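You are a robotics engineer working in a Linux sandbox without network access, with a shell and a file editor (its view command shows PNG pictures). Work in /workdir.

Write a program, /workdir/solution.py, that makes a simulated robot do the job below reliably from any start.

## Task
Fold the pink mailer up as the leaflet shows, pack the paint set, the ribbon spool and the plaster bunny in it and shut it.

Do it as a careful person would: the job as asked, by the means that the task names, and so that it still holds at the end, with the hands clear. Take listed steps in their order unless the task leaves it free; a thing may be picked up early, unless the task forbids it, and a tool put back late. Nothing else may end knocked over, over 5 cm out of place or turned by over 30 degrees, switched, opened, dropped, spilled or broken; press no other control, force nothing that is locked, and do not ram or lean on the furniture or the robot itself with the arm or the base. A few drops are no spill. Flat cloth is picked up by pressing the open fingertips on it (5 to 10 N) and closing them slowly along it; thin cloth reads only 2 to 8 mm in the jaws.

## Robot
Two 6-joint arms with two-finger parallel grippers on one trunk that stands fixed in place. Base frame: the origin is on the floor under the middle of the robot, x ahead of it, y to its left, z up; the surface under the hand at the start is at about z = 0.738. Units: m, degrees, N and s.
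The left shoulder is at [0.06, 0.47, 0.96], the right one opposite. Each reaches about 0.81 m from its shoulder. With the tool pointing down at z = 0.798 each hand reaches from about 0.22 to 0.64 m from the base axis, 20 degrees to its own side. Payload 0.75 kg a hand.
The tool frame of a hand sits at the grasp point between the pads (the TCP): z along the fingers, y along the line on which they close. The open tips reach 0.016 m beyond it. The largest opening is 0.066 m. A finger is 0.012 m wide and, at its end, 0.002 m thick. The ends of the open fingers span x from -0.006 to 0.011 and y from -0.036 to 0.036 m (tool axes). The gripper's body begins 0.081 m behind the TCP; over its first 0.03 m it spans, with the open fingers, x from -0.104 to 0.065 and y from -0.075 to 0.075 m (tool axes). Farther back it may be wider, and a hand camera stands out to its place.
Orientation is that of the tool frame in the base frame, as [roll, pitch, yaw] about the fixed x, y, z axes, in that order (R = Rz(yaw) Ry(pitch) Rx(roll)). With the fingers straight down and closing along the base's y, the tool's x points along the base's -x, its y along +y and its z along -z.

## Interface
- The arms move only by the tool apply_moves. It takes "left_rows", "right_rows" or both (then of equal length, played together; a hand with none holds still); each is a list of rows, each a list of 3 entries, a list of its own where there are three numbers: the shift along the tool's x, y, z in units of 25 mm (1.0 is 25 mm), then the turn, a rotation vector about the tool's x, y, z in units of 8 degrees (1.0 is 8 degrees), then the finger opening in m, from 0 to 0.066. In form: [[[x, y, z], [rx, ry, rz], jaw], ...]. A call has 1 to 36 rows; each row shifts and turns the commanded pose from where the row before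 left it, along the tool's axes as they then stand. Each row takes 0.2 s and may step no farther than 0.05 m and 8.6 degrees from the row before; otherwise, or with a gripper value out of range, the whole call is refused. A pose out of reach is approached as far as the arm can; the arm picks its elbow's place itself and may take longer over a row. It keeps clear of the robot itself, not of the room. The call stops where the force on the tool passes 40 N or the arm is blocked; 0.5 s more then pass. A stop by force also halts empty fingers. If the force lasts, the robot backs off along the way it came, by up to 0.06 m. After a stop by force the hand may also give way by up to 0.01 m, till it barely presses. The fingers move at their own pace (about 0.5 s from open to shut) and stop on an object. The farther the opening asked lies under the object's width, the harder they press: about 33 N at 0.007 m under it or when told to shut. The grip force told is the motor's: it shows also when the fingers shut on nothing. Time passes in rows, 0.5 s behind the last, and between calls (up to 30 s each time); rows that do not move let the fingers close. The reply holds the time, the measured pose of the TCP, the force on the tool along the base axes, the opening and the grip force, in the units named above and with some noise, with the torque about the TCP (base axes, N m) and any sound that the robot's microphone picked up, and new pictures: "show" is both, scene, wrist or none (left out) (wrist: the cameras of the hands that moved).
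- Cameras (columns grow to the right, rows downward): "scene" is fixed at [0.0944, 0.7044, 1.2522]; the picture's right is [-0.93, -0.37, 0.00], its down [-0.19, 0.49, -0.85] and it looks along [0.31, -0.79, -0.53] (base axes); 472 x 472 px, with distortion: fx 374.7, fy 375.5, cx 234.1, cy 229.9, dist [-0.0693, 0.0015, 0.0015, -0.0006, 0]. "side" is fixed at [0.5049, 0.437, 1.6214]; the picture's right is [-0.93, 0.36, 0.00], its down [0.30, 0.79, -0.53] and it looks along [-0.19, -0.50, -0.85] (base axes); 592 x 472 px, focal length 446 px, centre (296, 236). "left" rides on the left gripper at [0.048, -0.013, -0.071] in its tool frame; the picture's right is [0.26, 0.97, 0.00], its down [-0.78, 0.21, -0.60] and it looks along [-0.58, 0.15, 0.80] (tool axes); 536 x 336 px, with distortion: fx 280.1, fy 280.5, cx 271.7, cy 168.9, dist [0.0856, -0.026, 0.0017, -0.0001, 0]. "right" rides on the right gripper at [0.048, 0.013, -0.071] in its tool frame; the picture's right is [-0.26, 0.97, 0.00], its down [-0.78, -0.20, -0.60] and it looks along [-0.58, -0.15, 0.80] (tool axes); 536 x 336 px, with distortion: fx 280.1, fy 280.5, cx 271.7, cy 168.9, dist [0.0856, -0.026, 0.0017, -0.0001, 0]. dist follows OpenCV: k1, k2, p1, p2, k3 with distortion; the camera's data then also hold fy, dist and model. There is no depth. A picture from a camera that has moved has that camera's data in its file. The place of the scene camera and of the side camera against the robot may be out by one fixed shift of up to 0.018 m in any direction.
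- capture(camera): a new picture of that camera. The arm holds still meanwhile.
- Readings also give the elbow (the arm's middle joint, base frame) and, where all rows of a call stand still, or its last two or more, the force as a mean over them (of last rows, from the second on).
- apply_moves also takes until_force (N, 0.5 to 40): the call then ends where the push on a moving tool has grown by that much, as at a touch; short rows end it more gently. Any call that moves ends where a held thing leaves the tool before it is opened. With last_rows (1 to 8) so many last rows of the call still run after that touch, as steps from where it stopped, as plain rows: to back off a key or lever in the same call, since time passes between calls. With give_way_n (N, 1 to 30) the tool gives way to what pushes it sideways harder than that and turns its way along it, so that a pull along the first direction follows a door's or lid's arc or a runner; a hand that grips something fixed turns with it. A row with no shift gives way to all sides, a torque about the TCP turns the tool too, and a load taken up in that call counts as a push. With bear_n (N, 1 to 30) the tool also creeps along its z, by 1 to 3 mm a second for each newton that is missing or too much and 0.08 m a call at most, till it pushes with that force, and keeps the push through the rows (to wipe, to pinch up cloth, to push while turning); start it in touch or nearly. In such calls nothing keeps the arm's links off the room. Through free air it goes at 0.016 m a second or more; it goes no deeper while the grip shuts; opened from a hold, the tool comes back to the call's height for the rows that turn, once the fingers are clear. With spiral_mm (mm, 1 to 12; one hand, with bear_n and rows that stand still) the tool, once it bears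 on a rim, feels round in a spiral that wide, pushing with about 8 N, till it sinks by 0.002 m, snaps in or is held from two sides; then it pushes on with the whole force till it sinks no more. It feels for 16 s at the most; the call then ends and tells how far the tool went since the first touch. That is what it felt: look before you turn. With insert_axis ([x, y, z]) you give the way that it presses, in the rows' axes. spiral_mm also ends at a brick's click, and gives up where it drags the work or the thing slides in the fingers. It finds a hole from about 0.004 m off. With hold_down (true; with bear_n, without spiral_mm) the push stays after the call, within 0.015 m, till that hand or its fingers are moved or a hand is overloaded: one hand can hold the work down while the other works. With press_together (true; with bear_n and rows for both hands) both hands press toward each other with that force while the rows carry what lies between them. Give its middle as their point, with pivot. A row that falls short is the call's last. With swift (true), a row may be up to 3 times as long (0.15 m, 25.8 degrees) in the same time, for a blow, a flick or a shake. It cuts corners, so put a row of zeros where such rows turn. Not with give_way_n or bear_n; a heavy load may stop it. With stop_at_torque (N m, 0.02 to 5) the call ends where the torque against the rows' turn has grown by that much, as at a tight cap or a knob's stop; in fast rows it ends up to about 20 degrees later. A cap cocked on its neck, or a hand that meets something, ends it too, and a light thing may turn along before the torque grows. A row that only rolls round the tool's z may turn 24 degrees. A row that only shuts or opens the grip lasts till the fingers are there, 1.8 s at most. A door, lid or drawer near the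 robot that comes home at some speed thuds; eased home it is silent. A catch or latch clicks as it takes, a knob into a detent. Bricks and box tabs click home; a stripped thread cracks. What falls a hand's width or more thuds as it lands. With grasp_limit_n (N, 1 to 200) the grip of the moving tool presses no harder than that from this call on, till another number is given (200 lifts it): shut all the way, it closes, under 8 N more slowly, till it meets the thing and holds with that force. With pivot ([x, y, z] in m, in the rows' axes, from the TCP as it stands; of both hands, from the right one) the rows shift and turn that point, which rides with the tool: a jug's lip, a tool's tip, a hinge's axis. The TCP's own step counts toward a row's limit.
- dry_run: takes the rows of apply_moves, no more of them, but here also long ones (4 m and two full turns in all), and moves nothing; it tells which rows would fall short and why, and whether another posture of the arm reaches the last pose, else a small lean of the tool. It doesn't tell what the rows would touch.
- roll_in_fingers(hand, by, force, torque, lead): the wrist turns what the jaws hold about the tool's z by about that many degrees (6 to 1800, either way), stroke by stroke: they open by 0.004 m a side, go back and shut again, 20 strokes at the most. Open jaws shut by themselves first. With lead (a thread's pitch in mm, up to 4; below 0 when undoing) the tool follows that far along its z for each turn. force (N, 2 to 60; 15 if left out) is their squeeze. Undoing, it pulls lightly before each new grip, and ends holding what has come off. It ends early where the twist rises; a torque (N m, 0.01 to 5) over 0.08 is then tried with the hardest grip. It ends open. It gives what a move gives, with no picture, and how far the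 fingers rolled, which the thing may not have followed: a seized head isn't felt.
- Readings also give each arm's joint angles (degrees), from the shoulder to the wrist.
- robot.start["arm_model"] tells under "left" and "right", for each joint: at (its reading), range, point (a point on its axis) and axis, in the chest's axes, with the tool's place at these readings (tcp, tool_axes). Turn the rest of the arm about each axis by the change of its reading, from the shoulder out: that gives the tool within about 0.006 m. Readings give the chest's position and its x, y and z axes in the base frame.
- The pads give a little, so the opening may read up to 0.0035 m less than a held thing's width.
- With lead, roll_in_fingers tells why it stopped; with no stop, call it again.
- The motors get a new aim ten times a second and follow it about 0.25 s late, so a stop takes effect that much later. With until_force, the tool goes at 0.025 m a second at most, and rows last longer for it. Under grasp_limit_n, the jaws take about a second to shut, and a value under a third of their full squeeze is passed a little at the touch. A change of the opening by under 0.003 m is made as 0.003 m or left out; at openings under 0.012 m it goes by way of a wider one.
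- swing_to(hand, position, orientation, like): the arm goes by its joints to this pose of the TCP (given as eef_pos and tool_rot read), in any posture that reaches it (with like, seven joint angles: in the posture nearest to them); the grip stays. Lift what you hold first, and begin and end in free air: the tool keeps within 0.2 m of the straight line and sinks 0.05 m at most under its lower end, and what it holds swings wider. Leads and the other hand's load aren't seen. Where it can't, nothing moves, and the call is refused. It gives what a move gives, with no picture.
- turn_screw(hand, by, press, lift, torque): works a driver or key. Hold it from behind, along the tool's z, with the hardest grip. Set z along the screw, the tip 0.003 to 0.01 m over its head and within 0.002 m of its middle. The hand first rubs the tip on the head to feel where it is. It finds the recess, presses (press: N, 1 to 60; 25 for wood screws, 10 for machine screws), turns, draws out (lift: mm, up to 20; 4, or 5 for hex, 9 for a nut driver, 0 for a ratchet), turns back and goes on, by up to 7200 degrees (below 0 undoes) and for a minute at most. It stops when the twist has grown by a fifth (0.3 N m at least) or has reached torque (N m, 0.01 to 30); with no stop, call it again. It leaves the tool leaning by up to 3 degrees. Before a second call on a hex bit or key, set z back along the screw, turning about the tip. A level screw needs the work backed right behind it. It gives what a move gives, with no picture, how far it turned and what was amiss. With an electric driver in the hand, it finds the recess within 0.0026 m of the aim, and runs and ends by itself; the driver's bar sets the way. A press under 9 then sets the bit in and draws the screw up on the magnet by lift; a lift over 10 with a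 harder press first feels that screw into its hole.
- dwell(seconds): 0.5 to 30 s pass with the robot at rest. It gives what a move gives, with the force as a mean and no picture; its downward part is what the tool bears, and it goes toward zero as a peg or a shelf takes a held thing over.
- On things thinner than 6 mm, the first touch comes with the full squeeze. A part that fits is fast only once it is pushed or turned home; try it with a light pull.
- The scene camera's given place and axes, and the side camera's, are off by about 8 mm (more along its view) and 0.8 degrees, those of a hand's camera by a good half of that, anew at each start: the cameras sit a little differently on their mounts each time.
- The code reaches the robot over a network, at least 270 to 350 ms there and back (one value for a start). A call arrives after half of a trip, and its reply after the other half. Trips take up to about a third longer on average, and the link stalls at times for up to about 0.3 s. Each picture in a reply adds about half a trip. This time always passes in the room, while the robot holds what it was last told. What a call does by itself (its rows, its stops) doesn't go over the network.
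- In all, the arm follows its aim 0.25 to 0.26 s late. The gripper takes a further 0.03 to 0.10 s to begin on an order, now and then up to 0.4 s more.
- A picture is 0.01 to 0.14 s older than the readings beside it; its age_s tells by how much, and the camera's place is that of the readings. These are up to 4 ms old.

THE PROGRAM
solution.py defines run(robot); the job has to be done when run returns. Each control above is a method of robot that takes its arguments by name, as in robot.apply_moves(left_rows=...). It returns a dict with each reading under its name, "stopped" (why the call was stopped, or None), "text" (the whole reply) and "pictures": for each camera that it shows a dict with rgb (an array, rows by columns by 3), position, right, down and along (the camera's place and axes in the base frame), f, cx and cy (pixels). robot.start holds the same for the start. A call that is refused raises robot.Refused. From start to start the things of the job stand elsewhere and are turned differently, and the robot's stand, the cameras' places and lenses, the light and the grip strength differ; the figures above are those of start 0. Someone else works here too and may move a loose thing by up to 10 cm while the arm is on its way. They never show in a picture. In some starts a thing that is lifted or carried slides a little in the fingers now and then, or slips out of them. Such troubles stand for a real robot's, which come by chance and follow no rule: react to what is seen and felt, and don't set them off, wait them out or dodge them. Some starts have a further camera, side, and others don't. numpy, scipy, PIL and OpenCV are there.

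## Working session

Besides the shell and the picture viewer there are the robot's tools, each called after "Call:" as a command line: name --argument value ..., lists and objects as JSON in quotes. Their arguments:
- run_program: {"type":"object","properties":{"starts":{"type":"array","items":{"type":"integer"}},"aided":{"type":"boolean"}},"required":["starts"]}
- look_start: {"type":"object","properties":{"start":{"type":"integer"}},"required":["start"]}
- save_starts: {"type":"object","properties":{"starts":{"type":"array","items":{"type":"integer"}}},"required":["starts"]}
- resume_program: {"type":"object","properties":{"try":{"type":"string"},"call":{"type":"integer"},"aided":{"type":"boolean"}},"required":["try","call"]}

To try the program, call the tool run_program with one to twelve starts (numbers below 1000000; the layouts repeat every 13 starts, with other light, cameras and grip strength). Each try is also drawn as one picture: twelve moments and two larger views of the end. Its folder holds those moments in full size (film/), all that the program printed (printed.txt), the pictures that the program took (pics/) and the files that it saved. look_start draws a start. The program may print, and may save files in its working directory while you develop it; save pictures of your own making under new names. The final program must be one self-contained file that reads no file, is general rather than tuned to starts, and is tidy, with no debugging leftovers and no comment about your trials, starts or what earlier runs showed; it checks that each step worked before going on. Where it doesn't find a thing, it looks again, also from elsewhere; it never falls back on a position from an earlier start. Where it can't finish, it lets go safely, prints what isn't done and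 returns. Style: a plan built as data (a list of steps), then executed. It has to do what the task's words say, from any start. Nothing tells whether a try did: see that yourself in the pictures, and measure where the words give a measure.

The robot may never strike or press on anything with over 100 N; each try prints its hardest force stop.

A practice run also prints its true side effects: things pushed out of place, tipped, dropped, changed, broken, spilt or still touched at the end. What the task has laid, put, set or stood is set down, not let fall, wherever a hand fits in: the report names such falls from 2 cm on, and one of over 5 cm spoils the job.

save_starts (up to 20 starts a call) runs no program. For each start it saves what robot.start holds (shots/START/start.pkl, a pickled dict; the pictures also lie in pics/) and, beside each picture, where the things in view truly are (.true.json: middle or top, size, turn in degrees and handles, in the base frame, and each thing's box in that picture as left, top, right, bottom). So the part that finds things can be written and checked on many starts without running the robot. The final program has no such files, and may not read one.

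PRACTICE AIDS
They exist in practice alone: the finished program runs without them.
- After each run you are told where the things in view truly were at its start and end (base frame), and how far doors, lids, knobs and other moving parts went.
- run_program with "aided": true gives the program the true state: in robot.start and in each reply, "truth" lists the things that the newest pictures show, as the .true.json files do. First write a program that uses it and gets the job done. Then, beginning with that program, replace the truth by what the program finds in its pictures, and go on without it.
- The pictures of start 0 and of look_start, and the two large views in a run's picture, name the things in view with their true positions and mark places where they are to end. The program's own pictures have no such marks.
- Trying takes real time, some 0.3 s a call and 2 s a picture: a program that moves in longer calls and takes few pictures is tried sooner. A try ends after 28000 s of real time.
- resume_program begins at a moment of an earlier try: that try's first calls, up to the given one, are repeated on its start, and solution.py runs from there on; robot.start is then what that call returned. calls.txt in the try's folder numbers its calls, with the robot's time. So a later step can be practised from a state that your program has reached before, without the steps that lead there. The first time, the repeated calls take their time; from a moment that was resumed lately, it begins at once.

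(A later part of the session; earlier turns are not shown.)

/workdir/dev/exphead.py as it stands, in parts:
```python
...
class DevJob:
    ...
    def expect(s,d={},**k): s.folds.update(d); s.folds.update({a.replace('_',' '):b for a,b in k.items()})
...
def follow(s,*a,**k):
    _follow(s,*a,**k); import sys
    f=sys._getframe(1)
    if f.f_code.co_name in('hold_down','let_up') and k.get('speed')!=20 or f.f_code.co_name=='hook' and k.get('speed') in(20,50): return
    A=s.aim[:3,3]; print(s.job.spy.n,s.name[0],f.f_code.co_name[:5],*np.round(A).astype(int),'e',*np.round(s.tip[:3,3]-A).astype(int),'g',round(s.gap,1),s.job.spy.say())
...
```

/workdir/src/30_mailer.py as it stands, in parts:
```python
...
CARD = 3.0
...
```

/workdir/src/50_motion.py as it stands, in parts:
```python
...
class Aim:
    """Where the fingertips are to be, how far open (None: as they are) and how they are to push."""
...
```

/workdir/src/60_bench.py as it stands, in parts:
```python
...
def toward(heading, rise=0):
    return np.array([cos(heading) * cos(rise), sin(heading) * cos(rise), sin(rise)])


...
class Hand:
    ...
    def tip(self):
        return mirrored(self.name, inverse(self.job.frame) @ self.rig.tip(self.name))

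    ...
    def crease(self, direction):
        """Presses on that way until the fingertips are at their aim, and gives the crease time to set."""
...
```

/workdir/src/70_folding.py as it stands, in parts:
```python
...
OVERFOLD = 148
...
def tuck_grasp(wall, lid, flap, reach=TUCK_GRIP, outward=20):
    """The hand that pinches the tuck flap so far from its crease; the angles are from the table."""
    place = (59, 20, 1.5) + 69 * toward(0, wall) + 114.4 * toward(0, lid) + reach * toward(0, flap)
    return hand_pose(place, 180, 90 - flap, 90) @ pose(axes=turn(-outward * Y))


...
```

```bash
cd /workdir && cat src/60_bench.py src/70_folding.py dev/devkit.py dev/exphead.py dev/exp.py mk out
```

```text
# ---------------------------------------------------------------- working on the mailer

PARK = hand_pose((330, 330, 930), -90, 10, 120)
HOOK_LEAN, HOOK_JAW = 7, 54


def toward(heading, rise=0):
    return np.array([cos(heading) * cos(rise), sin(heading) * cos(rise), sin(rise)])


def pad_pose(place, heading, lean, twist, gap):
    """A hand whose rear finger, seen along the heading, ends at this place."""
    tip = hand_pose(place, heading, lean, twist)
    return tip @ pose((0, np.sign(tip[:3, 1] @ toward(heading)) * gap / 2, 0))


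def tilted(tip, outward):
    """The hand leaned about its fingertips toward its own side."""
    return turn_about(tip[:3, 3], -outward * X) @ tip


def lowest(tip, gap):
    return carry(tip, list(product((-5, 5), (-gap / 2 - 1.5, gap / 2 + 1.5), [0])))[:, 2].min()


class Hand:
    """One hand, moved in the mailer's frame. The right hand sees that frame mirrored, so that
    v is positive on each hand's own side and one stroke serves for both."""

    def __init__(self, job, name):
        self.job, self.rig, self.name = job, job.rig, name
        self.flip = np.array([1, SIDE[name], 1])

    @property
    def other(self):
        return self.job.hands[OTHER[self.name]]

    @property
    def tip(self):
        return mirrored(self.name, inverse(self.job.frame) @ self.rig.tip(self.name))

    @property
    def aim(self):
        return mirrored(self.name, inverse(self.job.frame) @ self.rig.aim(self.name))

    @property
    def gap(self):
        return self.rig.gap(self.name)

    def in_room(self, aim):
        aim = aim if isinstance(aim, Aim) else Aim(aim)
        frame = self.job.frame
        return Aim(frame @ mirrored(self.name, aim.pose), aim.jaw, frame[:3, :3] @ (self.flip * aim.push))

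    def follow(self, *aims, speed=60, rest=0, **options):
        """Goes through the aims; if the other hand holds the card down, it bears against the pushes."""
        paths = {self.name: [self.in_room(aim) for aim in aims]}
        holder = self.other.name
        held = self.rig.arms[holder].push
        if held[2] < -10 and (any(aim.push[:2].any() for aim in paths[self.name]) or held[:2].any()):
            paths[holder] = [Aim(self.rig.aim(holder), push=np.r_[-0.6 * aim.push[:2], held[2]])
                             for aim in paths[self.name]]
        self.rig.move(paths, speed, rest, **options)

    def travel(self, goal, jaw=OPEN):
        self.rig.travel(self.name, self.in_room(goal).pose, jaw, self.job.obstacles())

    def settle(self):
        self.rig.settle(self.name)

    def park(self):
        self.rig.travel(self.name, mirrored(self.name, PARK), OPEN, self.job.obstacles())

    def grip(self, jaw):
        self.follow(Aim(self.aim, jaw), rest=2)

    def pinch(self, what):
        self.grip(0)
        if not 1.0 < self.gap < 12:
            raise Trouble(f"the fingers missed {what}")

    def hold_down(self, place, stance, force=20, jaw=OPEN):
        """Presses the card onto the table with the fingertips."""
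        tip = hand_pose((*place, 0), *stance)
        tip = shifted(tip, (CARD - lowest(tip, jaw)) * Z)
        self.travel(shifted(tip, 18 * Z), jaw)
        self.follow(shifted(tip, 6 * Z), speed=40)
        self.settle()
        self.follow(tip, Aim(tip, push=-force * Z), speed=20)

    def let_up(self):
        self.follow(self.tip, shifted(self.tip, 15 * Z), speed=100)

    def crease(self, direction):
        """Presses on that way until the fingertips are at their aim, and gives the crease time to set."""
        push = self.job.frame[:3, :3].T @ self.rig.arms[self.name].push * self.flip
        for _ in range(4):
            short = (self.aim - self.tip)[:3, 3] @ direction
            push = push + np.clip(0.6 * short, 0, 3) * direction
            self.follow(Aim(self.aim, push=push), rest=6)
        if (self.aim - self.tip)[:3, 3] @ direction > 8:
            raise Trouble("the wall does not fold far enough")

    def carry_to(self, frame):
        """Slides the mailer to that place by what the fingers pinch."""
        held = self.tip
        self.job.frame = frame
        self.follow(held, speed=80)

    def hook(self, edge, heading, twist, length, force, top=45):
        """Raises a flat panel by pushing a fingertip against its edge and lifting it by friction."""
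        edge, inward = np.array([*edge, 0.0]), toward(heading)
        crease = edge + length * inward + 0.7 * Z

        def pad(place, gap=HOOK_JAW):
            return pad_pose(place, heading, HOOK_LEAN, twist, gap)

        self.travel(pad(edge - 3.5 * inward + 25 * Z, OPEN))
        self.follow(pad(edge - 3.5 * inward + 7 * Z, OPEN), speed=50)
        self.settle()
        for _ in range(5):
            height = lowest(self.tip, OPEN)
            if height < 0.9:
                break
            self.follow(shifted(self.aim, -max(0.7, 0.8 * (height - 0.2)) * Z), speed=20)
        self.follow(Aim(self.aim, HOOK_JAW), rest=1)
        self.follow(Aim(shifted(self.aim, -2.5 * inward - 0.5 * Z), push=force * inward - Z))
        self.follow(*[Aim(pad(crease - length * toward(heading, -angle)),
                          push=force * toward(heading, min(8, angle / 4) - angle))
                      for angle in np.linspace(1, top, 8)], speed=40, rest=5)
        slipped = distance(self.tip, self.aim)[0] > 1.5 * force
        self.follow(pad(crease - length * toward(heading, -top)), pad(edge - 8 * inward + length * sin(top) * Z))
        if slipped:
            raise Trouble("the fingertip slipped off the card's edge")


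# ---------------------------------------------------------------- folding

FLAT_PLACE, WORK_PLACE = (288, 108, 26), (382, 30, 0)
OVERFOLD = 148
TUCK_GRIP = 22


def tuck_grasp(wall, lid, flap, reach=TUCK_GRIP, outward=20):
    """The hand that pinches the tuck flap so far from its crease; the angles are from the table."""
    place = (59, 20, 1.5) + 69 * toward(0, wall) + 114.4 * toward(0, lid) + reach * toward(0, flap)
    return hand_pose(place, 180, 90 - flap, 90) @ pose(axes=turn(-outward * Y))


def raise_back_wall(job):
    """The tuck flap is the handle by which the lid and the back wall come off the table."""
    left, right = job.left, job.right
    right.hold_down((160, 48), (-34, 45, 146))
    job.locate()
    left.hook((304.5, 0), 180, 90, 62, 8)

    def pad(angle, depth=18):
        place = (242.4 + 62 * cos(angle), 10, 62 * sin(angle) - depth)
        return pad_pose(place, 180, HOOK_LEAN * (64 - angle) / 44, 90, HOOK_JAW)

    left.follow(shifted(pad(20), 9 * X + 30 * Z), shifted(pad(20), 9 * X + Z))
    left.follow(*[Aim(pad(angle), push=-1.5 * X) for angle in (20, 35, 50, 64)],
                Aim(tuck_grasp(0, 0, 90, 41, 0), 14), tuck_grasp(0, 0, 90), speed=40)
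    left.pinch("the tuck flap")
    right.let_up()
    left.carry_to(shifted(job.frame, (32, -5, 0)))
    right.hold_down((-52, 33), (-67, 40, -67), 25)
    job.locate()
    job.save("flap")
    left.follow(*[Aim(tuck_grasp(wall, wall, flap), push=2.5 * toward(0, wall))
                  for wall, flap in ((10, 90), (30, 85), (50, 80), (70, 75), (88, 70))], speed=80, rest=8)
    left.follow(*[tuck_grasp(*angles) for angles in ((70, 70, 70), (52, 50, 65), (48, 25, 55))], speed=80)
    for wall, lid, force in ((65, 20, 4), (90, 25, 5), (120, 40, 6), (OVERFOLD, 52, 9)):
        left.follow(Aim(tuck_grasp(wall, lid, 65), push=-force * toward(0, lid)), speed=40)
    left.crease(-toward(0, 52))
    left.follow(*[tuck_grasp(*angles) for angles in ((130, 44, 65), (110, 37, 65), (88, 32, 65))])
    job.expect(back_wall=88, lid=-56, tuck_flap=33, left_back_ear=-12, right_back_ear=-12)
    right.let_up()
    right.park()
    left.carry_to(level_pose(*WORK_PLACE[:2], job.frame[2, 3], WORK_PLACE[2]))
    left.grip(40)
    left.park()


def raise_front_wall(job):
    left, right = job.left, job.right
    job.locate()
    right.hold_down((18, 71), (-71, 46, 109), 25, 50)
    job.locate()
    left.hook((-127.5, -31), 0, -90, 68.5, 8)
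    job.expect(front_wall=20)

    def pad(place, gap, lean):
        return tilted(pad_pose(place, 0, lean, -90, gap), 50)

    def scoop(angle, gap):
        place = (-59, 48, -15) + 68.5 * toward(180, angle)
        return Aim(pad(place, gap, 7), gap, angle / 20 * X - angle / 12 * toward(180, angle))

    def bend(angle):
        place = (-59, 48, 4) + 54 * toward(180, angle) + 2 * toward(180, angle - 90)
        return Aim(pad(place, 20, 15), 20, (angle - 30) / 13 * toward(180, angle + 90))

    left.travel(shifted(scoop(20, 54).pose, (-8, 20, 30)), 54)
    right.let_up()
    right.hold_down((35, 18), (0, 10, 0), 25)
    job.locate()
    job.save("front0")
    left.follow(shifted(scoop(20, 54).pose, -8 * X + 2 * Z))
    left.follow(scoop(20, 54), scoop(35, 54), scoop(50, 45), scoop(65, 33), scoop(80, 24), speed=40)
    for angle in (95, 110, 125, 140, OVERFOLD):
        job.expect(front_wall=angle)
        left.follow(bend(angle), speed=30)
    left.crease(toward(180, OVERFOLD + 90))
    left.follow(*[bend(angle).pose for angle in (130, 110, 90, 78)], shifted(bend(78).pose, 40 * Z))
    job.expect(front_wall=88, left_front_ear=-12, right_front_ear=-12)
    left.park()

# ================= dev only
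import pickle, os, traceback
np.set_printoptions(precision=1,suppress=True,linewidth=220)
class Spy:
    """logs calls"""
    def __init__(s,robot,n=0):
        s.r=robot; s.start=robot.start; s.Refused=robot.Refused; s.n=n; s.log=[]; s.T={}; s.seen={}; s.note(robot.start); s.rig=None
    def note(s,rep):
        for t in rep.get('truth',[]): k=t['name'].replace('pink mailer ',''); s.T[k]=t; s.seen[k]=s.n
    def __getattr__(s,name):
        f=getattr(s.r,name)
        def call(**kw):
            rep=f(**kw); s.n+=1; s.note(rep)
            s.log.append(dict(n=s.n,call=name,rep={k:v for k,v in rep.items() if k!='pictures'},arms={h:(a.aim.copy(),a.sense.copy(),a.command.copy()) for h,a in s.rig.arms.items()}))
            for l in rep['text'].split('\n'):
                if not l.startswith(('t:','left_','right_','chest','taken','truth')) and 'joints allow' not in l: print('   !',s.n,l[:260])
            return rep
        return call
    def box(s):
        m=s.T['pink mailer']; return level_pose(*(1000*np.array(m['centre'])-[0,0,1.5]),m['yaw']+90)
    def folds(s,fresh=False): return {k:t['now'] for k,t in s.T.items() if 'now' in t and (not fresh or s.seen[k]==s.n)}
    def say(s):
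        if 'pink mailer' not in s.T: return ''
        m=s.T['pink mailer']
        now={'@':f"{round(1000*m['centre'][0])},{round(1000*m['centre'][1])},{m['yaw']+90:.0f}",'t':str(m['tilt']),**{''.join(w[0] for w in k.split()).upper():str(round(a)) for k,a in sorted(s.folds().items())}}
        old=s.__dict__.get('said',{}); s.said=now
        return ' '.join(k+v for k,v in now.items() if old.get(k,'0')!=v)
def dump_state(rig,name,**extra):
    pickle.dump(dict(n=rig.robot.n,values=rig.calibration.values,arms={h:dict(a.__dict__) for h,a in rig.arms.items()},cams=rig.fixed_cameras,T=rig.robot.T,reading={k:v for k,v in rig.reading.items() if k!='pictures'},**extra),open(f'state_{name}.pkl','wb'))
    print('== state',name,'at call',rig.robot.n)
def make_rig(robot,state=None):
    if state: robot.start.update({k:v for k,v in state['reading'].items() if k not in robot.start})
    spy=Spy(robot,state['n'] if state else 0); rig=Rig(spy); spy.rig=rig
    if state:
        rig.calibration.values=state['values']; rig.fixed_cameras=state['cams']
        for h,a in rig.arms.items(): a.__dict__.update(state['arms'][h])
        for k,t in state['T'].items():
            if k not in spy.T and 'truth' in robot.start: spy.T[k]=t; spy.seen[k]=0
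    return rig
FAKE=False
class DevJob:
    def __init__(s,rig,st):
        s.rig=rig; s.spy=rig.robot; s.frame=st.get('B',rig.calibration.blank); s.OFF=st.get('OFF',s.frame@inverse(s.spy.box()))
        s.folds=st.get('folds',{}); s.hands={h:Hand(s,h) for h in HANDS}; s.left,s.right=s.hands.values()
    def locate(s):
        if FAKE: return
        z=s.frame[2,3]; s.frame=s.OFF@s.spy.box(); s.frame[2,3]=z
    def obstacles(s): return carry(s.frame,card_points(s.folds))
    def save(s,name):
        if not FAKE: dump_state(s.rig,name,B=s.frame,OFF=s.OFF,folds=s.folds)
    def expect(s,d={},**k): s.folds.update(d); s.folds.update({a.replace('_',' '):b for a,b in k.items()})
    def wait(s,t): s.rig.reading=s.spy.dwell(seconds=t); print('  wait',t,s.spy.say())
_follow=Hand.follow
def follow(s,*a,**k):
    _follow(s,*a,**k); import sys
    f=sys._getframe(1)
    if f.f_code.co_name in('hold_down','let_up') and k.get('speed')!=20 or f.f_code.co_name=='hook' and k.get('speed') in(20,50): return
    A=s.aim[:3,3]; print(s.job.spy.n,s.name[0],f.f_code.co_name[:5],*np.round(A).astype(int),'e',*np.round(s.tip[:3,3]-A).astype(int),'g',round(s.gap,1),s.job.spy.say())
Hand.follow=follow
def run(robot):
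    global rig,spy,job
    st=pickle.load(open('/workdir/runs/'+STATE,'rb')); rig=make_rig(robot,st); spy=rig.robot; job=DevJob(rig,st)
    try: body(job)
    except Exception: print(traceback.format_exc()[-400:])
    pickle.dump(spy.log,open('log.pkl','wb')); print('\n'*3000)
STATE='018_start9/state_drag.pkl'
def body(job):
    job.right.let_up()
    raise_back_wall(job); job.save('back')
    raise_front_wall(job); job.save('front')
#!/bin/bash
cd /workdir; cat src/[1-7]* dev/devkit.py dev/exphead.py dev/exp.py > solution.py; python3 dev/fake.py
#!/bin/bash
d=$(ls -dt /workdir/runs/*/ | head -1); echo $d; grep -v '^$' $d/printed.txt | cut -c1-${1:-240}
```

```bash
cd /workdir && cat src/40_calibration.py dev/exp1.py dev/fake.py dev/design.py tmp/d1.py tmp/mont.py; ls runs
```

```text
# ---------------------------------------------------------------- calibration on the flat blank

HALF_OUTLINE = np.array([
    (-117.5, 0), (-118.8, 5), (-122.5, 8.7), (-127.5, 10), (-127.5, 91), (-125.5, 91.5), (-124, 120),
    (-110, 145), (-66, 145), (-62, 141), (-60.3, 141), (-60.3, 163.7), (-55.5, 163.7), (-53, 237.2),
    (-40, 237.2), (-39, 238.5), (-23, 238.5), (-22, 237.2), (22, 237.2), (23, 238.5), (39, 238.5),
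    (40, 237.2), (53, 237.2), (55.5, 163.7), (60.3, 163.7), (60.3, 141), (62, 141), (66, 145),
    (110, 145), (124, 120), (125.5, 91.5), (128, 91), (128, 84), (130.7, 84), (133.7, 97), (140.2, 110),
    (150.2, 122), (165, 134.2), (178.5, 142.3), (214, 142.3), (234, 84), (242, 83), (242, 78.2),
    (286, 77.5), (293, 76), (299, 71.7), (303, 66), (304.5, 59), (304.5, 0)])
OUTLINE = np.vstack([HALF_OUTLINE, HALF_OUTLINE[-2:0:-1] * (1, -1)])
TABLE_ROUGHLY = 739.0


def outline_points(spacing=3.0):
    """Points along the upper edge of the flat blank, and the edge's direction at each."""
    points, directions = [], []
    for a, b in zip(OUTLINE, np.roll(OUTLINE, -1, 0)):
        length = np.linalg.norm(b - a)
        if length > 6:
            for t in np.linspace(2, length - 2, int(length / spacing)):
                points.append([*(a + unit(b - a) * t), CARD])
                directions.append([*unit(b - a), 0])
    return np.array(points), np.array(directions)


EDGE_POINTS, EDGE_DIRECTIONS = outline_points()


def search_blank(picture, table, cell=5.0):
    """The flat blank's rough pose, and the share of it that the picture confirms."""
    xs, ys = np.arange(-250, 1050, cell), np.arange(-750, 750, cell)
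    pixels = picture.project(np.stack([*np.meshgrid(xs, ys), np.full((len(ys), len(xs)), table + CARD)], -1))
    seen = picture.shows(pixels, 0) * (1 - sample(picture.dark, pixels))
    evidence = (seen * (2 * sample(picture.pink, pixels) - 1)).astype(np.float32)
    radius, best = int(345 / cell), (-np.inf, None)
    for yaw in range(-180, 180, 3):
        shape = np.zeros((2 * radius + 1,) * 2, np.float32)
        corners = OUTLINE @ turn(yaw * Z)[:2, :2].T / cell + radius
        cv2.fillPoly(shape, [np.round(corners * 16).astype(np.int32)], 1.0, shift=4)
        _, score, _, (i, j) = cv2.minMaxLoc(cv2.matchTemplate(evidence, shape / shape.sum(), cv2.TM_CCORR))
        if score > best[0]:
            best = score, level_pose(xs[i + radius], ys[j + radius], table, yaw)
    return best


@dataclass
class EdgeMatch:
    """Points of the blank's outline and where a picture shows them."""
    picture: Picture
    points: np.ndarray
    pixels: np.ndarray
    normals: np.ndarray

    def misfit(self, blank, camera):
        return ((self.picture.project(carry(blank, self.points), camera) - self.pixels) * self.normals).sum(1)


def match_blank(picture, blank, widths=(20, 14, 10, 7, 5, 3, 2)):
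    """Pulls the outline onto the pink edges of a picture; None if it does not fit them."""
    edge, outward = mask_edge(picture.pink, picture.hidden)
    if len(edge) < 100:
        return None
    spread, six = np.array([10, 10, 10, 3, 3, 3.0]), np.zeros(6)

    def drawn():
        camera = picture.camera @ nudge(six, 90)
        pixels = picture.project(carry(blank, EDGE_POINTS), camera)
        along = unit(picture.project(carry(blank, EDGE_POINTS + 0.1 * EDGE_DIRECTIONS), camera) - pixels)
        return pixels, along[:, ::-1] * (1, -1)

    def refit(match, width):
        return fit(lambda x: match.misfit(blank, picture.camera @ nudge(x, 90)) / width, six, spread, rounds=8)

    for width in widths:
        pixels, normals = drawn()
        gap, nearest = cKDTree(np.c_[pixels, 2 * width * normals]).query(np.c_[edge, 2 * width * outward][::2])
        near = gap < 4 * width
        six = refit(EdgeMatch(picture, EDGE_POINTS[nearest[near]], edge[::2][near], normals[nearest[near]]), width / 2)
    for _ in range(3):
        pixels, normals = drawn()
        offset, step = edge_offsets(picture.pinkness, pixels, normals)
        clear = picture.shows(pixels) & (sample(picture.hidden, pixels) < 0.1)
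        good = clear & (step > 0.5 * np.median(picture.pinkness[picture.pink]))
        if good.sum() < max(60, 0.5 * clear.sum()):
            return None
        match = EdgeMatch(picture, EDGE_POINTS[good], (pixels + normals * offset[:, None])[good], normals[good])
        six = refit(match, 0.7)
    return match if np.median(np.abs(match.misfit(blank, picture.camera @ nudge(six, 90)))) < 0.5 else None


def finger_end(side, gap):
    """Corners of the last 30 mm of a finger, in the hand's frame."""
    return np.array([(x, side * (gap / 2 + y), z) for xs, ys, z in
                     (((-5, 5), (0, 1.5), 0), ((-14.9, 11.4), (2.55, 13.6), -30)) for x in xs for y in ys])


def outside_by(corners, pixels):
    """Signed distance of pixels from the convex hull of the corners."""
    hull = corners[cv2.convexHull(corners.astype(np.float32), returnPoints=False)[:, 0]]
    normals = unit(np.roll(hull, -1, 0) - hull)[:, ::-1] * (1, -1)
    return ((pixels[:, None] - hull) * normals).sum(2).max(1)


class FingerMatch:
    """The edges of a hand's own fingertips, which stay put in all pictures of its camera."""

    def __init__(self, pictures):
        self.picture = first = pictures[0]
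        self.ends = [finger_end(side, first.gaps[first.name]) for side in (1, -1)]
        red = np.percentile([picture.smooth[..., 0] for picture in pictures], 60, axis=0)
        black = red < 0.6 * np.percentile(red, 80)
        labels = ndimage.label(black)[0]
        edge, outward = mask_edge(black & np.isin(labels, labels[-1]), np.zeros_like(black))
        edge += outward * edge_offsets(-red, edge, outward)[0][:, None]
        self.edges, self.six = [], np.zeros(6)
        tips = [first.project(end[:4].mean(0), first.mount) for end in self.ends]
        for end, tip in zip(self.ends, tips):
            near = edge[np.linalg.norm(edge - tip, axis=1) < 75]
            if len(near) < 30:
                raise Trouble(f"the {first.name} camera does not show the fingertips")
            ahead = near @ unit(tip - first.project(end[4:].mean(0), first.mount))
            self.edges.append(edge[np.linalg.norm(edge - near[ahead.argmax()], axis=1) < 55])
        for width in (20, 5, 1):
            self.six = fit(lambda x: self.misfit(x) / width, self.six, np.array([5, 5, 5, 0.1, 0.1, 0.1]))

    def misfit(self, six):
        mount = self.picture.mount @ nudge(six, 90)
        return np.concatenate([outside_by(self.picture.project(end, mount), edge)
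                               for end, edge in zip(self.ends, self.edges)])


class Calibration:
    """How the joints and the cameras truly differ from their readings."""

    SPREAD = {"blank": [50, 50, 8, 20], "scene": [9, 9, 12, 0.7, 0.7, 0.7], "side": [9, 9, 12, 0.7, 0.7, 0.7],
              "left": [4, 4, 4, 0.35, 0.35, 0.35], "right": [4, 4, 4, 0.35, 0.35, 0.35],
              "left joints": [1, 1, 1, 2, 2, 2], "right joints": [1, 1, 1, 2, 2, 2]}

    def __init__(self):
        self.values = {name: np.zeros(len(spread)) for name, spread in self.SPREAD.items()}
        self.matches, self.fingers = [], {}

    @property
    def blank(self):
        return level_pose(*self.values["blank"])

    def true_pose(self, hand, joints):
        return forward(hand, joints + self.values[hand + " joints"])

    def joints_for(self, hand, tip):
        joints = backward(hand, tip)
        return None if joints is None else joints - self.values[hand + " joints"]

    def camera(self, picture, values=None):
        values, name = values or self.values, picture.name
        if name not in HANDS:
            return picture.told @ nudge(values[name], 0)
        return forward(name, picture.joints[name] + values[name + " joints"]) @ picture.mount @ nudge(values[name], 90)

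    def errors(self):
        return np.array([np.median(np.abs(m.misfit(self.blank, self.camera(m.picture)))) for m in self.matches])

    def solve(self, widths=(10, 2)):
        cuts = np.cumsum([len(spread) for spread in self.SPREAD.values()])[:-1]
        spread = np.concatenate(list(self.SPREAD.values()))
        middle = np.zeros(len(spread))
        middle[:4] = *self.values["blank"][:2], TABLE_ROUGHLY, self.values["blank"][3]

        def misfit(x):
            values = dict(zip(self.SPREAD, np.split(x, cuts)))
            blank = level_pose(*values["blank"])
            return np.concatenate([m.misfit(blank, self.camera(m.picture, values))[::2] for m in self.matches]
                                  + [match.misfit(values[hand]) for hand, match in self.fingers.items()])

        for width in widths:
            found = fit(lambda x: misfit(x) / width, np.concatenate(list(self.values.values())), spread, middle, 12)
            self.values = dict(zip(self.SPREAD, np.split(found, cuts)))

VIEWS=[((0,200,230),-90,0,90),((70,110,150),0,10,130),((0,130,130),-130,25,60),((10,60,130),-60,15,180),((100,160,140),-150,20,20),((-10,170,120),-10,25,150),((40,190,150),150,12,80)]
def calibrate(rig):
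    C=rig.calibration
    home={h:[mirrored(h,hand_pose((330,300,980),0,0,120))] for h in HANDS}
    rig.move(home,speed=200)
    for h in HANDS: rig.anchor(h)
    P=[rig.look(n) for n in rig.fixed_cameras]
    found=[search_blank(p,TABLE_ROUGHLY) for p in P]
    B=max(found,key=lambda f:f[0])[1]; C.values['blank']=np.r_[B[:3,3],yaw_of(B)]
    for p,f in zip(P,found): C.matches.append(match_blank(p,f[1],(7,5,3,2)))
    for h in HANDS:
        ps=[]
        for v in VIEWS:
            T=shifted(mirrored(h,hand_pose(*v)),(320,0,739))
            if not rig.reaches(h,T): print('skip',h,v); continue
            rig.move({h:[T]},speed=150,rest=1); e=(rig.tip(h)-rig.aim(h))[:3,3]; rig.settle([h],tries=0)
            p=rig.look(h); ps.append(p); M=match_blank(p,C.blank if len(ps)>1 else search_blank(p,TABLE_ROUGHLY)[1]); print(h,v,e,M and len(M.points))
            if M: C.matches.append(M); C.solve()
        C.fingers[h]=FingerMatch(ps); C.values[h]=C.fingers[h].six; C.solve()
        rig.move({h:home[h]},speed=200)
    print(C.errors(),C.values)
def run(robot):
    rig=make_rig(robot); spy=rig.robot
    try:
        calibrate(rig); dump_state(rig,'cal')
        print(os.getcwd(),os.path.exists('/workdir/NOTES.md'))
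        B=rig.calibration.blank
        def go(h,*a,settle=False,**k):
            T=B@hand_pose(*a); rig.move({h:[T]},**k); e0=(inverse(B)@rig.tip(h))[:3,3]; n=spy.n
            if settle: rig.settle([h])
            print(spy.n,h,a[0],e0,(inverse(B)@rig.tip(h))[:3,3] if spy.n>n else '',rig.reading[h+'_contact_force'],spy.say())
        o=(90,10,-90)
        go('right',(0,-50,40),*o,jaw=50,settle=True); go('right',(0,-50,10),*o,settle=True,speed=50); go('right',(0,-50,-7),*o,speed=30)
        o=(-110,25,180)
        go('left',(0,252,40),*o,jaw=0,settle=True); go('left',(0,252,8),*o,settle=True,speed=50); go('left',(0,252,-2),*o,speed=30)
        for v in (244,239,236,233): go('left',(0,v,-1),*o,speed=30)
        for v,w in ((232,3),(231,8),(228,14),(222,20),(205,20),(180,15),(150,15)): go('left',(0,v,w),*o,speed=30)
        rig.look('scene')
        for a in (30,45,60,30,10): go('left',(0,93+60*cos(a),60*sin(a)),*o,speed=50)
        go('left',(0,260,10),*o,speed=50); spy.dwell(seconds=20); print(spy.say())
    except Exception: traceback.print_exc(file=__import__('sys').stdout)
    pickle.dump(spy.log,open('log.pkl','wb')); print('\n'*3000)
"""dry run of solution.py against a kinematic stand-in: reach and clearance only"""
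import sys,pickle,os,io,contextlib; sys.path[:0]=['/workdir','/workdir/dev']
import solution as S, numpy as np
from scipy.spatial.transform import Rotation
st=pickle.load(open('/workdir/runs/'+S.STATE,'rb'))
class Fake:
    class Refused(Exception): pass
    def __init__(s): s.start=dict(st['reading'],pictures={})
    def rep(s):
        r=dict(s.start,text='',stopped=None,truth=[])
        for h,a in S.rig.arms.items():
            T=S.forward(h,a.aim)@S.inverse(S.TIP_FROM_TCP)
            r[h+'_eef_pos']=T[:3,3]/1000; r[h+'_tool_rot']=Rotation.from_matrix(T[:3,:3]).as_euler('xyz',degrees=True); r[h+'_joint angles']=np.insert(a.aim,2,0); r[h+'_finger_gap']=max(a.jaw,2)/1000
        return r
    def apply_moves(s,**k): return s.rep()
    dwell=swing_to=apply_moves
S.FAKE=True; S.Rig.look=lambda s,n:None
from design import clr
LAST=[0]
def v2(s,ways):
    import traceback; fr=[f for f in traceback.extract_stack() if f.filename.endswith('solution.py')]
    tips={k:s.tip(k) for k in S.HANDS}; g={k:s.gap(k) for k in S.HANDS}; worst={}; n=len(next(iter(ways.values()))); stop=False
    def note(k,v,i,lim):
        if v<lim and v<worst.get(k,(1e9,))[0]: worst[k]=(v,i)
    for i,stage in enumerate(zip(*ways.values())):
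        for h,a in zip(ways,stage):
            q=s.calibration.joints_for(h,a.pose); tips[h],g[h]=a.pose,a.jaw
            if q is None: note(h[0]+':FAR',0,i,1); stop=True; continue
            m=np.minimum(q-S.JOINT_RANGE[:,0],S.JOINT_RANGE[:,1]-q); note(f'{h[0]}:J{m.argmin()+1}',m.min(),i,2); note(h[0]+':q3',q[2],i,42)
            note(h[0]+':platform',S.off_platform(S.forward(h,q+S.give(h,q,a.push)),a.jaw),i,10)
        note('hands',S.hands_apart(tips,g),i,9)
        for h in list(ways)[:1]:
            for k,v in clr(S.inverse(S.job.frame)@tips[h],g[h],S.job.folds).items(): note(h[0]+':'+k,v,i,3)
    key={k:round(v/3) for k,(v,i) in worst.items()}; new=key!=LAST[0]; LAST[0]=key
    if worst and new: print('VET',fr[2].line[:48],'|',' '.join(f'{k}={v:.0f}@{i}' for k,(v,i) in worst.items()),f'/{n}',file=sys.stderr)
    if stop: raise S.Trouble('far')
S.Rig.vet=v2
os.chdir('/workdir/tmp'); b=io.StringIO()
with contextlib.redirect_stdout(b): S.run(Fake())
t=b.getvalue().strip(); print('calls',S.spy.n-st['n'], t[-400:] if 'Error' in t[-300:] or 'Trouble' in t[-300:] else 'ok')
import sys; sys.path.insert(0,'/workdir')
import solution as S, numpy as np, cv2
PTS={}
for n,p in S.PANELS.items():
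    c=p.corners; e=[a+(b-a)*t for a,b in zip(c,np.roll(c,-1,0)) for t in np.linspace(0,1,int(np.linalg.norm(b-a)/5)+2)]
    g=[(x,y,1.5) for x in np.arange(c[:,0].min(),c[:,0].max(),16) for y in np.arange(c[:,1].min(),c[:,1].max(),16) if cv2.pointPolygonTest(c[:,:2].astype(np.float32),(float(x),float(y)),False)>0]
    PTS[n]=np.array(e+g)
PARTS=['f','f','rail','D405','cam','wrist']
def ab(n): return ''.join(w[0] for w in n.split()).upper()
def clr(T,gap,folds):
    """clearance of a hand (mailer frame) from each raised panel"""
    sol=S.hand_solid(round(gap)); out={}; I=S.inverse(T)
    for n,F in S.panel_frames(folds).items():
        P=S.carry(F,PTS[n])
        if P[:,2].max()<5: continue
        P=S.carry(I,P); d=[(P@h.equations[:,:3].T+h.equations[:,3]).max(-1).min()-1.5 for h in sol.hulls]
        out[ab(n)+'.'+PARTS[int(np.argmin(d))]]=min(d)
    P=S.carry(T,sol.points[sol.points[:,2]<-20]); out['table']=P[:,2].min()
    return out
from solution import *
from scipy.optimize import differential_evolution
FRAME=[level_pose(382,30,739,0)]
def margins(hands,folds,touch={}):
    """hands: name -> (pose in the hand's own mirrored frame, gap, push)"""
    B=FRAME[0]; out={}; tips={}; g={}
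    for h,(T,gap,push) in hands.items():
        T=mirrored(h,T); tips[h],g[h]=B@T,gap; q=backward(h,tips[h])
        if q is None: out[h[0]+':far']=-40-(np.linalg.norm(carry(tips[h],-TIP_FROM_WRIST)-SHOULDER[h])-600); continue
        m=np.minimum(q-JOINT_RANGE[:,0],JOINT_RANGE[:,1]-q); out[f'{h[0]}:J{m.argmin()+1}']=2*m.min(); out[h[0]+':q3']=q[2]-32
        out[h[0]+':platform']=off_platform(forward(h,q+give(h,q,B[:3,:3]@(np.array([1,SIDE[h],1])*push))),gap)-6
        for k,v in clr(T,gap,folds).items():
            if k!='table' and not (k.endswith('.f') and k[:-2] in touch.get(h,())): out[h[0]+':'+k]=v
        out[h[0]+':table']=carry(T,hand_solid(round(gap)).points[hand_solid(round(gap)).points[:,2]<-50])[:,2].min()-3
    if len(hands)>1: out['hands']=hands_apart(tips,g)-4
    return out
def worst(stages):
    w={}
    for i,st in enumerate(stages):
        for k,v in margins(*st).items():
            if v<w.get(k,(1e9,))[0]: w[k]=(v,i)
    return w
def show(stages,n=6): print('  '.join(f'{k}={v:.0f}@{i}' for k,(v,i) in sorted(worst(stages).items(),key=lambda e:e[1])[:n]))
def optimise(make,x0,extra=lambda x:0,sd=10,it=22,n=24,seed=0):
    rng=np.random.default_rng(seed); m=np.array(x0,float); C=np.eye(len(m))*np.square(sd); best=(1e9,m)
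    def cost(x):
        v=np.array([v for v,_ in worst(make(*x)).values()]); return 2*np.log(np.exp(-v/2).sum()+np.exp(-11))+extra(x)
    for _ in range(it):
        xs=rng.multivariate_normal(m,C,n); c=np.array([cost(x) for x in xs]); o=np.argsort(c)[:n//4]
        if c[o[0]]<best[0]: best=c[o[0]],xs[o[0]]
        d=xs[o]-m; C=0.7*C+0.3*d.T@d/len(o); m=xs[o].mean(0)
    x=np.round(best[1]); print(x.astype(int).tolist(),round(-best[0],1),end='  '); show(make(*x)); return x
def holder(u,v,heading,lean,flip=0,jaw=66,f=20):
    T=hand_pose((u,v,0),heading,lean,heading+180*flip); return shifted(T,(3-lowest(T,jaw))*Z),jaw,-f*Z
import sys; sys.path.insert(0,'/workdir/dev')
from design import *
F={'back wall':88,'lid':-52,'tuck flap':40,'left back ear':-10,'right back ear':-10}
job=sys.argv[1]
if job=='a':
  for flip,x0 in ((0,(0,25,-90,25,20)),(1,(0,25,-90,20,20)),(0,(38,20,-10,5,20)),(1,(38,20,-10,5,20))):
    def hookst(u,v,hd,lean,hv):
        return [({'right':holder(u,v,hd,lean,flip,50),'left':(pad_pose((-59-68.5*cos(a)-4*(a==0),hv,68.5*sin(a)),0,7,-90,66 if a==0 else 54),66 if a==0 else 54,0*Z)},{**F,'front wall':a},{'left':['FW']}) for a in (0,45)]
    optimise(hookst,x0,lambda x:0.5*max(0,abs(x[1]+x[4])-40))
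else:
  for flip in (0,1):
    def over(u,v,hd,lean,hv,tilt,fl):
        return [({'right':holder(u,v,hd,lean,flip,50),'left':(tilted(pad_pose((-59-54*cos(a),hv,4+54*sin(a)),0,fl*(a>60),-90,g),tilt),g,0*Z)},{**F,'front wall':a},{'left':['FW','LFE']}) for a,g in ((25,54),(95,26),(125,20),(150,20))]
    optimise(over,(33,20,0,8,45,30,10),lambda x:0.3*max(0,abs(x[1]+x[4])-65),it=35)
import sys
from PIL import Image, ImageDraw
def mont(files,out,cols=4,scale=1.0,labels=None):
    ims=[Image.open(f).convert('RGB') if isinstance(f,str) else Image.fromarray(f) for f in files]
    w=int(max(i.width for i in ims)*scale);h=int(max(i.height for i in ims)*scale)
    rows=(len(ims)+cols-1)//cols
    M=Image.new('RGB',(w*cols,h*rows))
    for k,i in enumerate(ims):
        i=i.resize((int(i.width*scale),int(i.height*scale)),Image.LANCZOS)
        d=ImageDraw.Draw(i); d.text((3,3),labels[k] if labels else (files[k].split('/')[-1] if isinstance(files[k],str) else str(k)),fill=(0,255,0))
        M.paste(i,((k%cols)*w,(k//cols)*h))
    M.save(out)
if __name__=='__main__':
    mont(sys.argv[4:],sys.argv[1],int(sys.argv[2]),float(sys.argv[3]))
002_start0
003_start4
003_start7
003_start9
004_start9
005_start9
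006_start9
007_start9
008_start9
009_start9
010_start9
011_start9
012_start9
013_start9
014_start9
015_start9
016_start9
017_start9
018_start9
019_start9
020_start9
021_start9
022_start9
023_start9
024_start9
```

View /workdir/start0/pics/000_side.png

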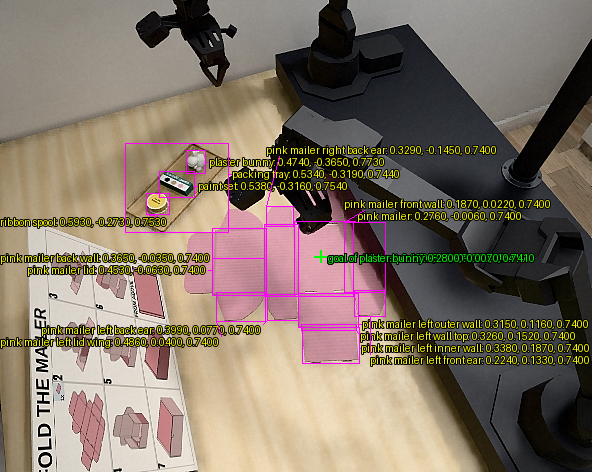

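View /workdir/tmp/leaf.png

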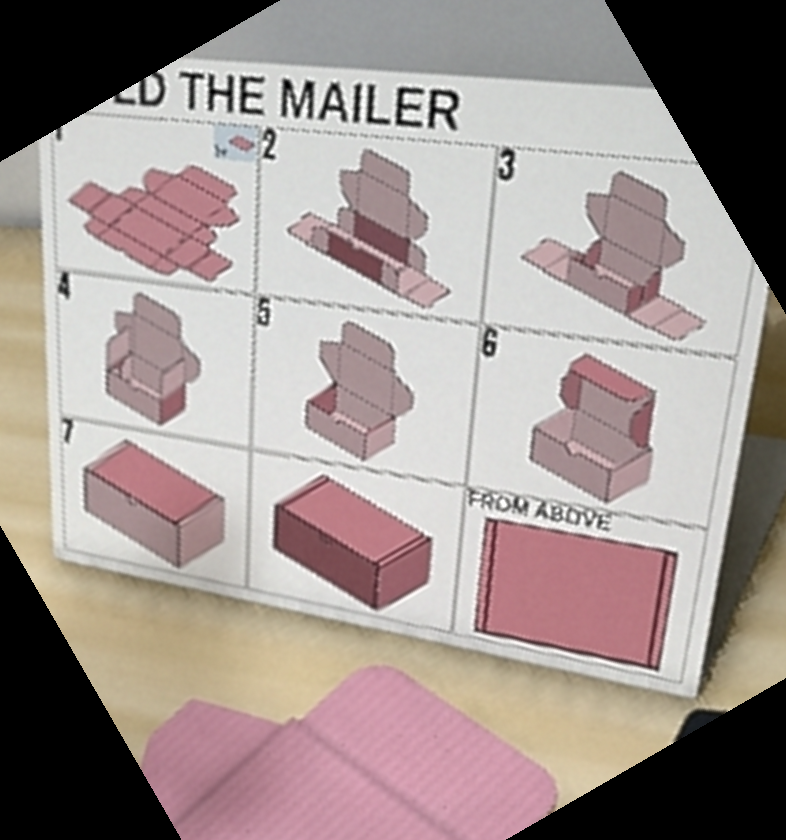

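```bash
cd /workdir && python3 - <<'E'
import re
p='src/70_folding.py'; s=open(p).read()
s=s.replace("((130, 44, 65), (110, 37, 65), (88, 32, 65))","((130, 44, 70), (110, 37, 85), (88, 32, 100))").replace("tuck_flap=33","tuck_flap=68")
open(p,'w').write(s)
E
./mk
```

```text
calls 67 okVET left.carry_to(level_pose(*WORK_PLACE[:2], job.fr | l:TF.f=-10@8 /10
VET left.hook((-127.5, -31), 0, -90, 68.5, 8) | hands=8@0 /2
VET left.hook((-127.5, -31), 0, -90, 68.5, 8) | hands=9@2 /8
VET left.follow(shifted(scoop(20, 54).pose, -8 * X + | l:FW.f=2@2 l:table=1@2 /3
VET left.follow(scoop(20, 54), scoop(35, 54), scoop( | l:table=-1@1 l:FW.f=-5@3 l:LFE.f=3@2 /11
VET left.follow(bend(angle), speed=30) | l:FW.f=1@0 l:LFE.f=1@0 /3
VET left.follow(bend(angle), speed=30) | l:FW.f=-3@0 hands=8@2 l:LFE.f=3@2 /3
VET left.follow(bend(angle), speed=30) | hands=8@1 l:FW.f=-2@0 /3
VET left.follow(bend(angle), speed=30) | l:FW.f=-0@1 /3
VET left.follow(*[bend(angle).pose for angle in (130 | l:FW.f=0@0 hands=8@3 /12
```

Call:
resume_program --try "018_start9" --call 52 --aided true

```text
start 9: the program ran to its end; ended at 310 s after 83 calls; force stops 0; side effects: kit box is still touched; picture: runs/025_start9/film.png
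truly, at the start (base frame, m): pink mailer middle [0.335, -0.019, 0.742], turned -77.0 degrees; paint set middle [0.558, -0.388, 0.757], turned -171.0 degrees; pink mailer inside top [0.339, -0.018, 0.744], turned -77.0 degrees; ribbon spool middle [0.55, -0.318, 0.756], turned -174.0 degrees; plaster bunny middle [0.566, -0.468, 0.776], turned -84.0 degrees; pink mailer back wall middle [0.426, 0.001, 0.742], turned to -0.0 degrees (shut 90.0, open 0.0); pink mailer left outer wall middle [0.307, 0.106, 0.742], turned to -0.0 degrees (shut 90.0, open 0.0); pink mailer left back ear middle [0.4, 0.114, 0.742], turned to 0.0 degrees (shut 90.0, open 0.0); pink mailer front wall middle [0.244, -0.04, 0.742], turned to 0.0 degrees (shut 90.0, open 0.0); pink mailer left wall top middle [0.299, 0.143, 0.742], turned to 0.0 degrees (shut 90.0, open 0.0); pink mailer left front ear middle [0.22, 0.074, 0.742], turned to -0.0 degrees (shut 90.0, open 0.0); pink mailer right outer wall middle [0.363, -0.144, 0.742], turned to -0.0 degrees (shut 90.0, open 0.0); pink mailer right back ear middle [0.45, -0.113, 0.742], turned to 0.0 degrees (shut 90.0, open 0.0); pink mailer lid middle [0.516, 0.021, 0.742], turned to -0.0 degrees (shut 90.0, open 0.0); pink mailer left inner wall middle [0.291, 0.179, 0.742], turned to 0.0 degrees (shut 90.0, open 0.0); pink mailer right front ear middle [0.27, -0.153, 0.742], turned to -0.0 degrees (shut 90.0, open 0.0)
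truly, at the end (base frame, m): pink mailer middle [0.386, 0.034, 0.742], turned -90.0 degrees; paint set middle [0.558, -0.388, 0.757], turned -171.0 degrees; pink mailer inside top [0.39, 0.034, 0.744], turned -90.0 degrees; ribbon spool middle [0.55, -0.318, 0.756], turned -174.0 degrees; plaster bunny middle [0.566, -0.468, 0.776], turned -84.0 degrees; pink mailer back wall middle [0.478, 0.034, 0.754], turned to 19.8 degrees (shut 90.0, open 0.0); pink mailer front wall middle [0.328, 0.033, 0.777], turned to 90.8 degrees (shut 90.0, open 0.0); pink mailer right outer wall middle [0.387, -0.094, 0.743], turned to 0.0 degrees (shut 90.0, open 0.0); pink mailer right back ear middle [0.477, -0.082, 0.754], turned to 0.1 degrees (shut 90.0, open 0.0); pink mailer lid middle [0.521, 0.034, 0.822], turned to 59.5 degrees (shut 90.0, open 0.0); pink mailer right front ear middle [0.316, -0.08, 0.776], turned to -27.1 degrees (shut 90.0, open 0.0); pink mailer right wall top middle [0.387, -0.132, 0.743], turned to -0.0 degrees (shut 90.0, open 0.0); pink mailer left back ear middle [0.476, 0.15, 0.754], turned to 0.0 degrees (shut 90.0, open 0.0); pink mailer left outer wall middle [0.386, 0.162, 0.742], turned to -0.0 degrees (shut 90.0, open 0.0); pink mailer right lid wing middle [0.521, -0.074, 0.823], turned to 0.1 degrees (shut 90.0, open 0.0); pink mailer left front ear middle [0.316, 0.147, 0.776], turned to -25.0 degrees (shut 90.0, open 0.0)
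truly, parts that move: pink mailer back wall turns from 90 (shut) to 0 (open) degrees: -0 at the start, -0 to 81.5 on the way, 19.8 at the end; pink mailer left outer wall turns from 90 (shut) to 0 (open) degrees: -0 at the start, -0 to 0.1 on the way, -0 at the end; pink mailer left back ear turns from 90 (shut) to 0 (open) degrees: 0 at the start, 0 to 0 on the way, 0 at the end; pink mailer front wall turns from 90 (shut) to 0 (open) degrees: 0 at the start, 0 to 152.7 on the way, 90.8 at the end; pink mailer left wall top turns from 90 (shut) to 0 (open) degrees: 0 at the start, 0 to 0 on the way, 0 at the end; pink mailer left front ear turns from 90 (shut) to 0 (open) degrees: -0 at the start, -47 to -0 on the way, -25 at the end; pink mailer right outer wall turns from 90 (shut) to 0 (open) degrees: -0 at the start, -0 to 0.5 on the way, 0 at the end; pink mailer right back ear turns from 90 (shut) to 0 (open) degrees: 0 at the start, 0 to 0.1 on the way, 0.1 at the end
```

```bash
cd /workdir && ./out 200
```

```text
/workdir/runs/025_start9/
59 r hold_ 160 48 7 e -2 0 0 g 65.9 @282,104,24
68 l hook 275 0 4 e 2 2 0 g 54.1 
69 l hook 278 0 3 e -2 2 1 g 55.7 @282,103,25
70 l hook 260 0 48 e -2 1 0 g 55.4 TF45
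71 l hook 286 0 47 e -1 1 0 g 54.1 TF20
72 l raise 283 10 7 e 2 0 2 g 54.1 
73 l raise 242 20 23 e 8 0 7 g 14.4 @282,102,25 TF72
74 l grip 242 20 23 e 1 -1 7 g 2.6 @282,103,24 TF84
76 l carry 244 18 31 e -2 0 1 g 2.2 @314,100,24 TF87
81 r hold_ -52 33 6 e 0 -1 0 g 65.9 L1 TF88
== state flap at call 81
82 l raise 73 20 205 e 6 -2 7 g 1.9 BW82 L8 TF-17
83 l raise 221 20 119 e 8 0 4 g 1.9 BW31 L2 TF22
84 l raise 205 20 123 e 10 0 16 g 1.9 BW35 L3 TF29
85 l raise 172 20 139 e 17 0 27 g 2.2 BW40 L14 TF17
86 l raise 121 20 155 e -14 -3 2 g 2.2 @315,100,24 BW15 L90 TF-39
87 l raise 80 20 148 e -21 -3 -1 g 2.2 BW26 L104 TF-63
88 l creas 80 20 148 e -24 -3 -2 g 2.2 BW27 TF-65
89 l creas 80 20 148 e -24 -3 -2 g 2.2 
90 l creas 80 20 148 e -24 -3 -2 g 2.2 
91 l creas 80 20 148 e -24 -3 -2 g 2.2 
92 l raise 155 20 153 e -2 -2 4 g 1.9 BW13 L61 TF24
96 l carry 152 17 157 e -1 0 -1 g 1.9 @385,33,1 t5 BW16 L65 TF23
97 l grip 152 17 157 e 0 0 -1 g 40.0 t0 BW20 L60 TF5
== state back at call 98
102 r hold_ 18 71 7 e 4 -1 0 g 49.9 
110 l hook -98 -31 3 e -4 -1 0 g 54.1 
111 l hook -101 -31 3 e 0 -1 1 g 56.3 
112 l hook -81 -31 52 e -1 0 -1 g 55.7 @386,33,0 FW44
113 l hook -109 -31 52 e 1 -4 3 g 54.1 FW20
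121 r hold_ 35 18 4 e -1 1 -1 g 65.0 @386,34,0
== state front0 at call 121
122 l raise -105 48 14 e 1 1 2 g 54.1 
123 l raise -59 48 54 e 8 12 -8 g 24.3 FW88
124 l raise -47 48 61 e 17 9 5 g 20.5 FW112
125 l raise -33 48 58 e 16 13 0 g 20.2 FW125
126 l raise -20 48 52 e 14 14 -2 g 20.5 FW137 LFE-3 RFE-3
127 l raise -9 48 43 e 9 10 0 g 20.8 FW145 LFE-21 RFE-21
128 l raise -5 48 37 e 7 9 1 g 20.8 FW151 LFE-39 RFE-39
129 l creas -5 48 37 e 9 9 -1 g 20.5 FW153 LFE-47 RFE-50
130 l creas -5 48 37 e 9 9 -1 g 20.5 
131 l creas -5 48 37 e 9 9 -1 g 20.5 
132 l creas -5 48 37 e 9 9 -1 g 20.5 RFE-51
133 l raise -63 48 99 e 4 -2 7 g 19.8 FW91 LFE-25 RFE-27
== state front at call 135
```

```bash
cd /workdir && python3 - <<'E'
p='src/70_folding.py'; s=open(p).read()
a=s.index('    left.follow(*[Aim(tuck_grasp(wall, wall, flap)'); b=s.index('    job.expect(back_wall=88')
s=s[:a]+'''    reach = left.tip[2, 3] - CARD / 2
    left.follow(*[Aim(tuck_grasp(wall, wall, flap, reach), push=3 * toward(0, wall))
                  for wall, flap in ((10, 100), (30, 115), (50, 125), (70, 130), (88, 135))], speed=80, rest=8)
    left.follow(*[Aim(tuck_grasp(wall, wall, wall + 38, reach), push=3 * toward(0, wall)) for wall in (70, 50, 32)],
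                tuck_grasp(55, 12, 58, reach), speed=80)
    for wall, lid, force in ((70, 17, 4), (90, 25, 5), (120, 40, 6), (OVERFOLD, 52, 9)):
        left.follow(Aim(tuck_grasp(wall, lid, lid + 45, reach), push=-force * toward(0, lid)), speed=40)
    left.crease(-toward(0, 52))
    left.follow(*[tuck_grasp(wall, lid, 100, reach) for wall, lid in ((130, 44), (110, 37), (88, 32))])
'''+s[b:]
open(p,'w').write(s)
E
./mk
```

```text
calls 67 okVET left.carry_to(level_pose(*WORK_PLACE[:2], job.fr | l:TF.f=-10@8 /10
VET left.hook((-127.5, -31), 0, -90, 68.5, 8) | hands=8@0 /2
VET left.hook((-127.5, -31), 0, -90, 68.5, 8) | hands=9@2 /8
VET left.follow(shifted(scoop(20, 54).pose, -8 * X + | l:FW.f=2@2 l:table=1@2 /3
VET left.follow(scoop(20, 54), scoop(35, 54), scoop( | l:table=-1@1 l:FW.f=-5@3 l:LFE.f=3@2 /11
VET left.follow(bend(angle), speed=30) | l:FW.f=1@0 l:LFE.f=1@0 /3
VET left.follow(bend(angle), speed=30) | l:FW.f=-3@0 hands=8@2 l:LFE.f=3@2 /3
VET left.follow(bend(angle), speed=30) | hands=8@1 l:FW.f=-2@0 /3
VET left.follow(bend(angle), speed=30) | l:FW.f=-0@1 /3
VET left.follow(*[bend(angle).pose for angle in (130 | l:FW.f=0@0 hands=8@3 /12
```

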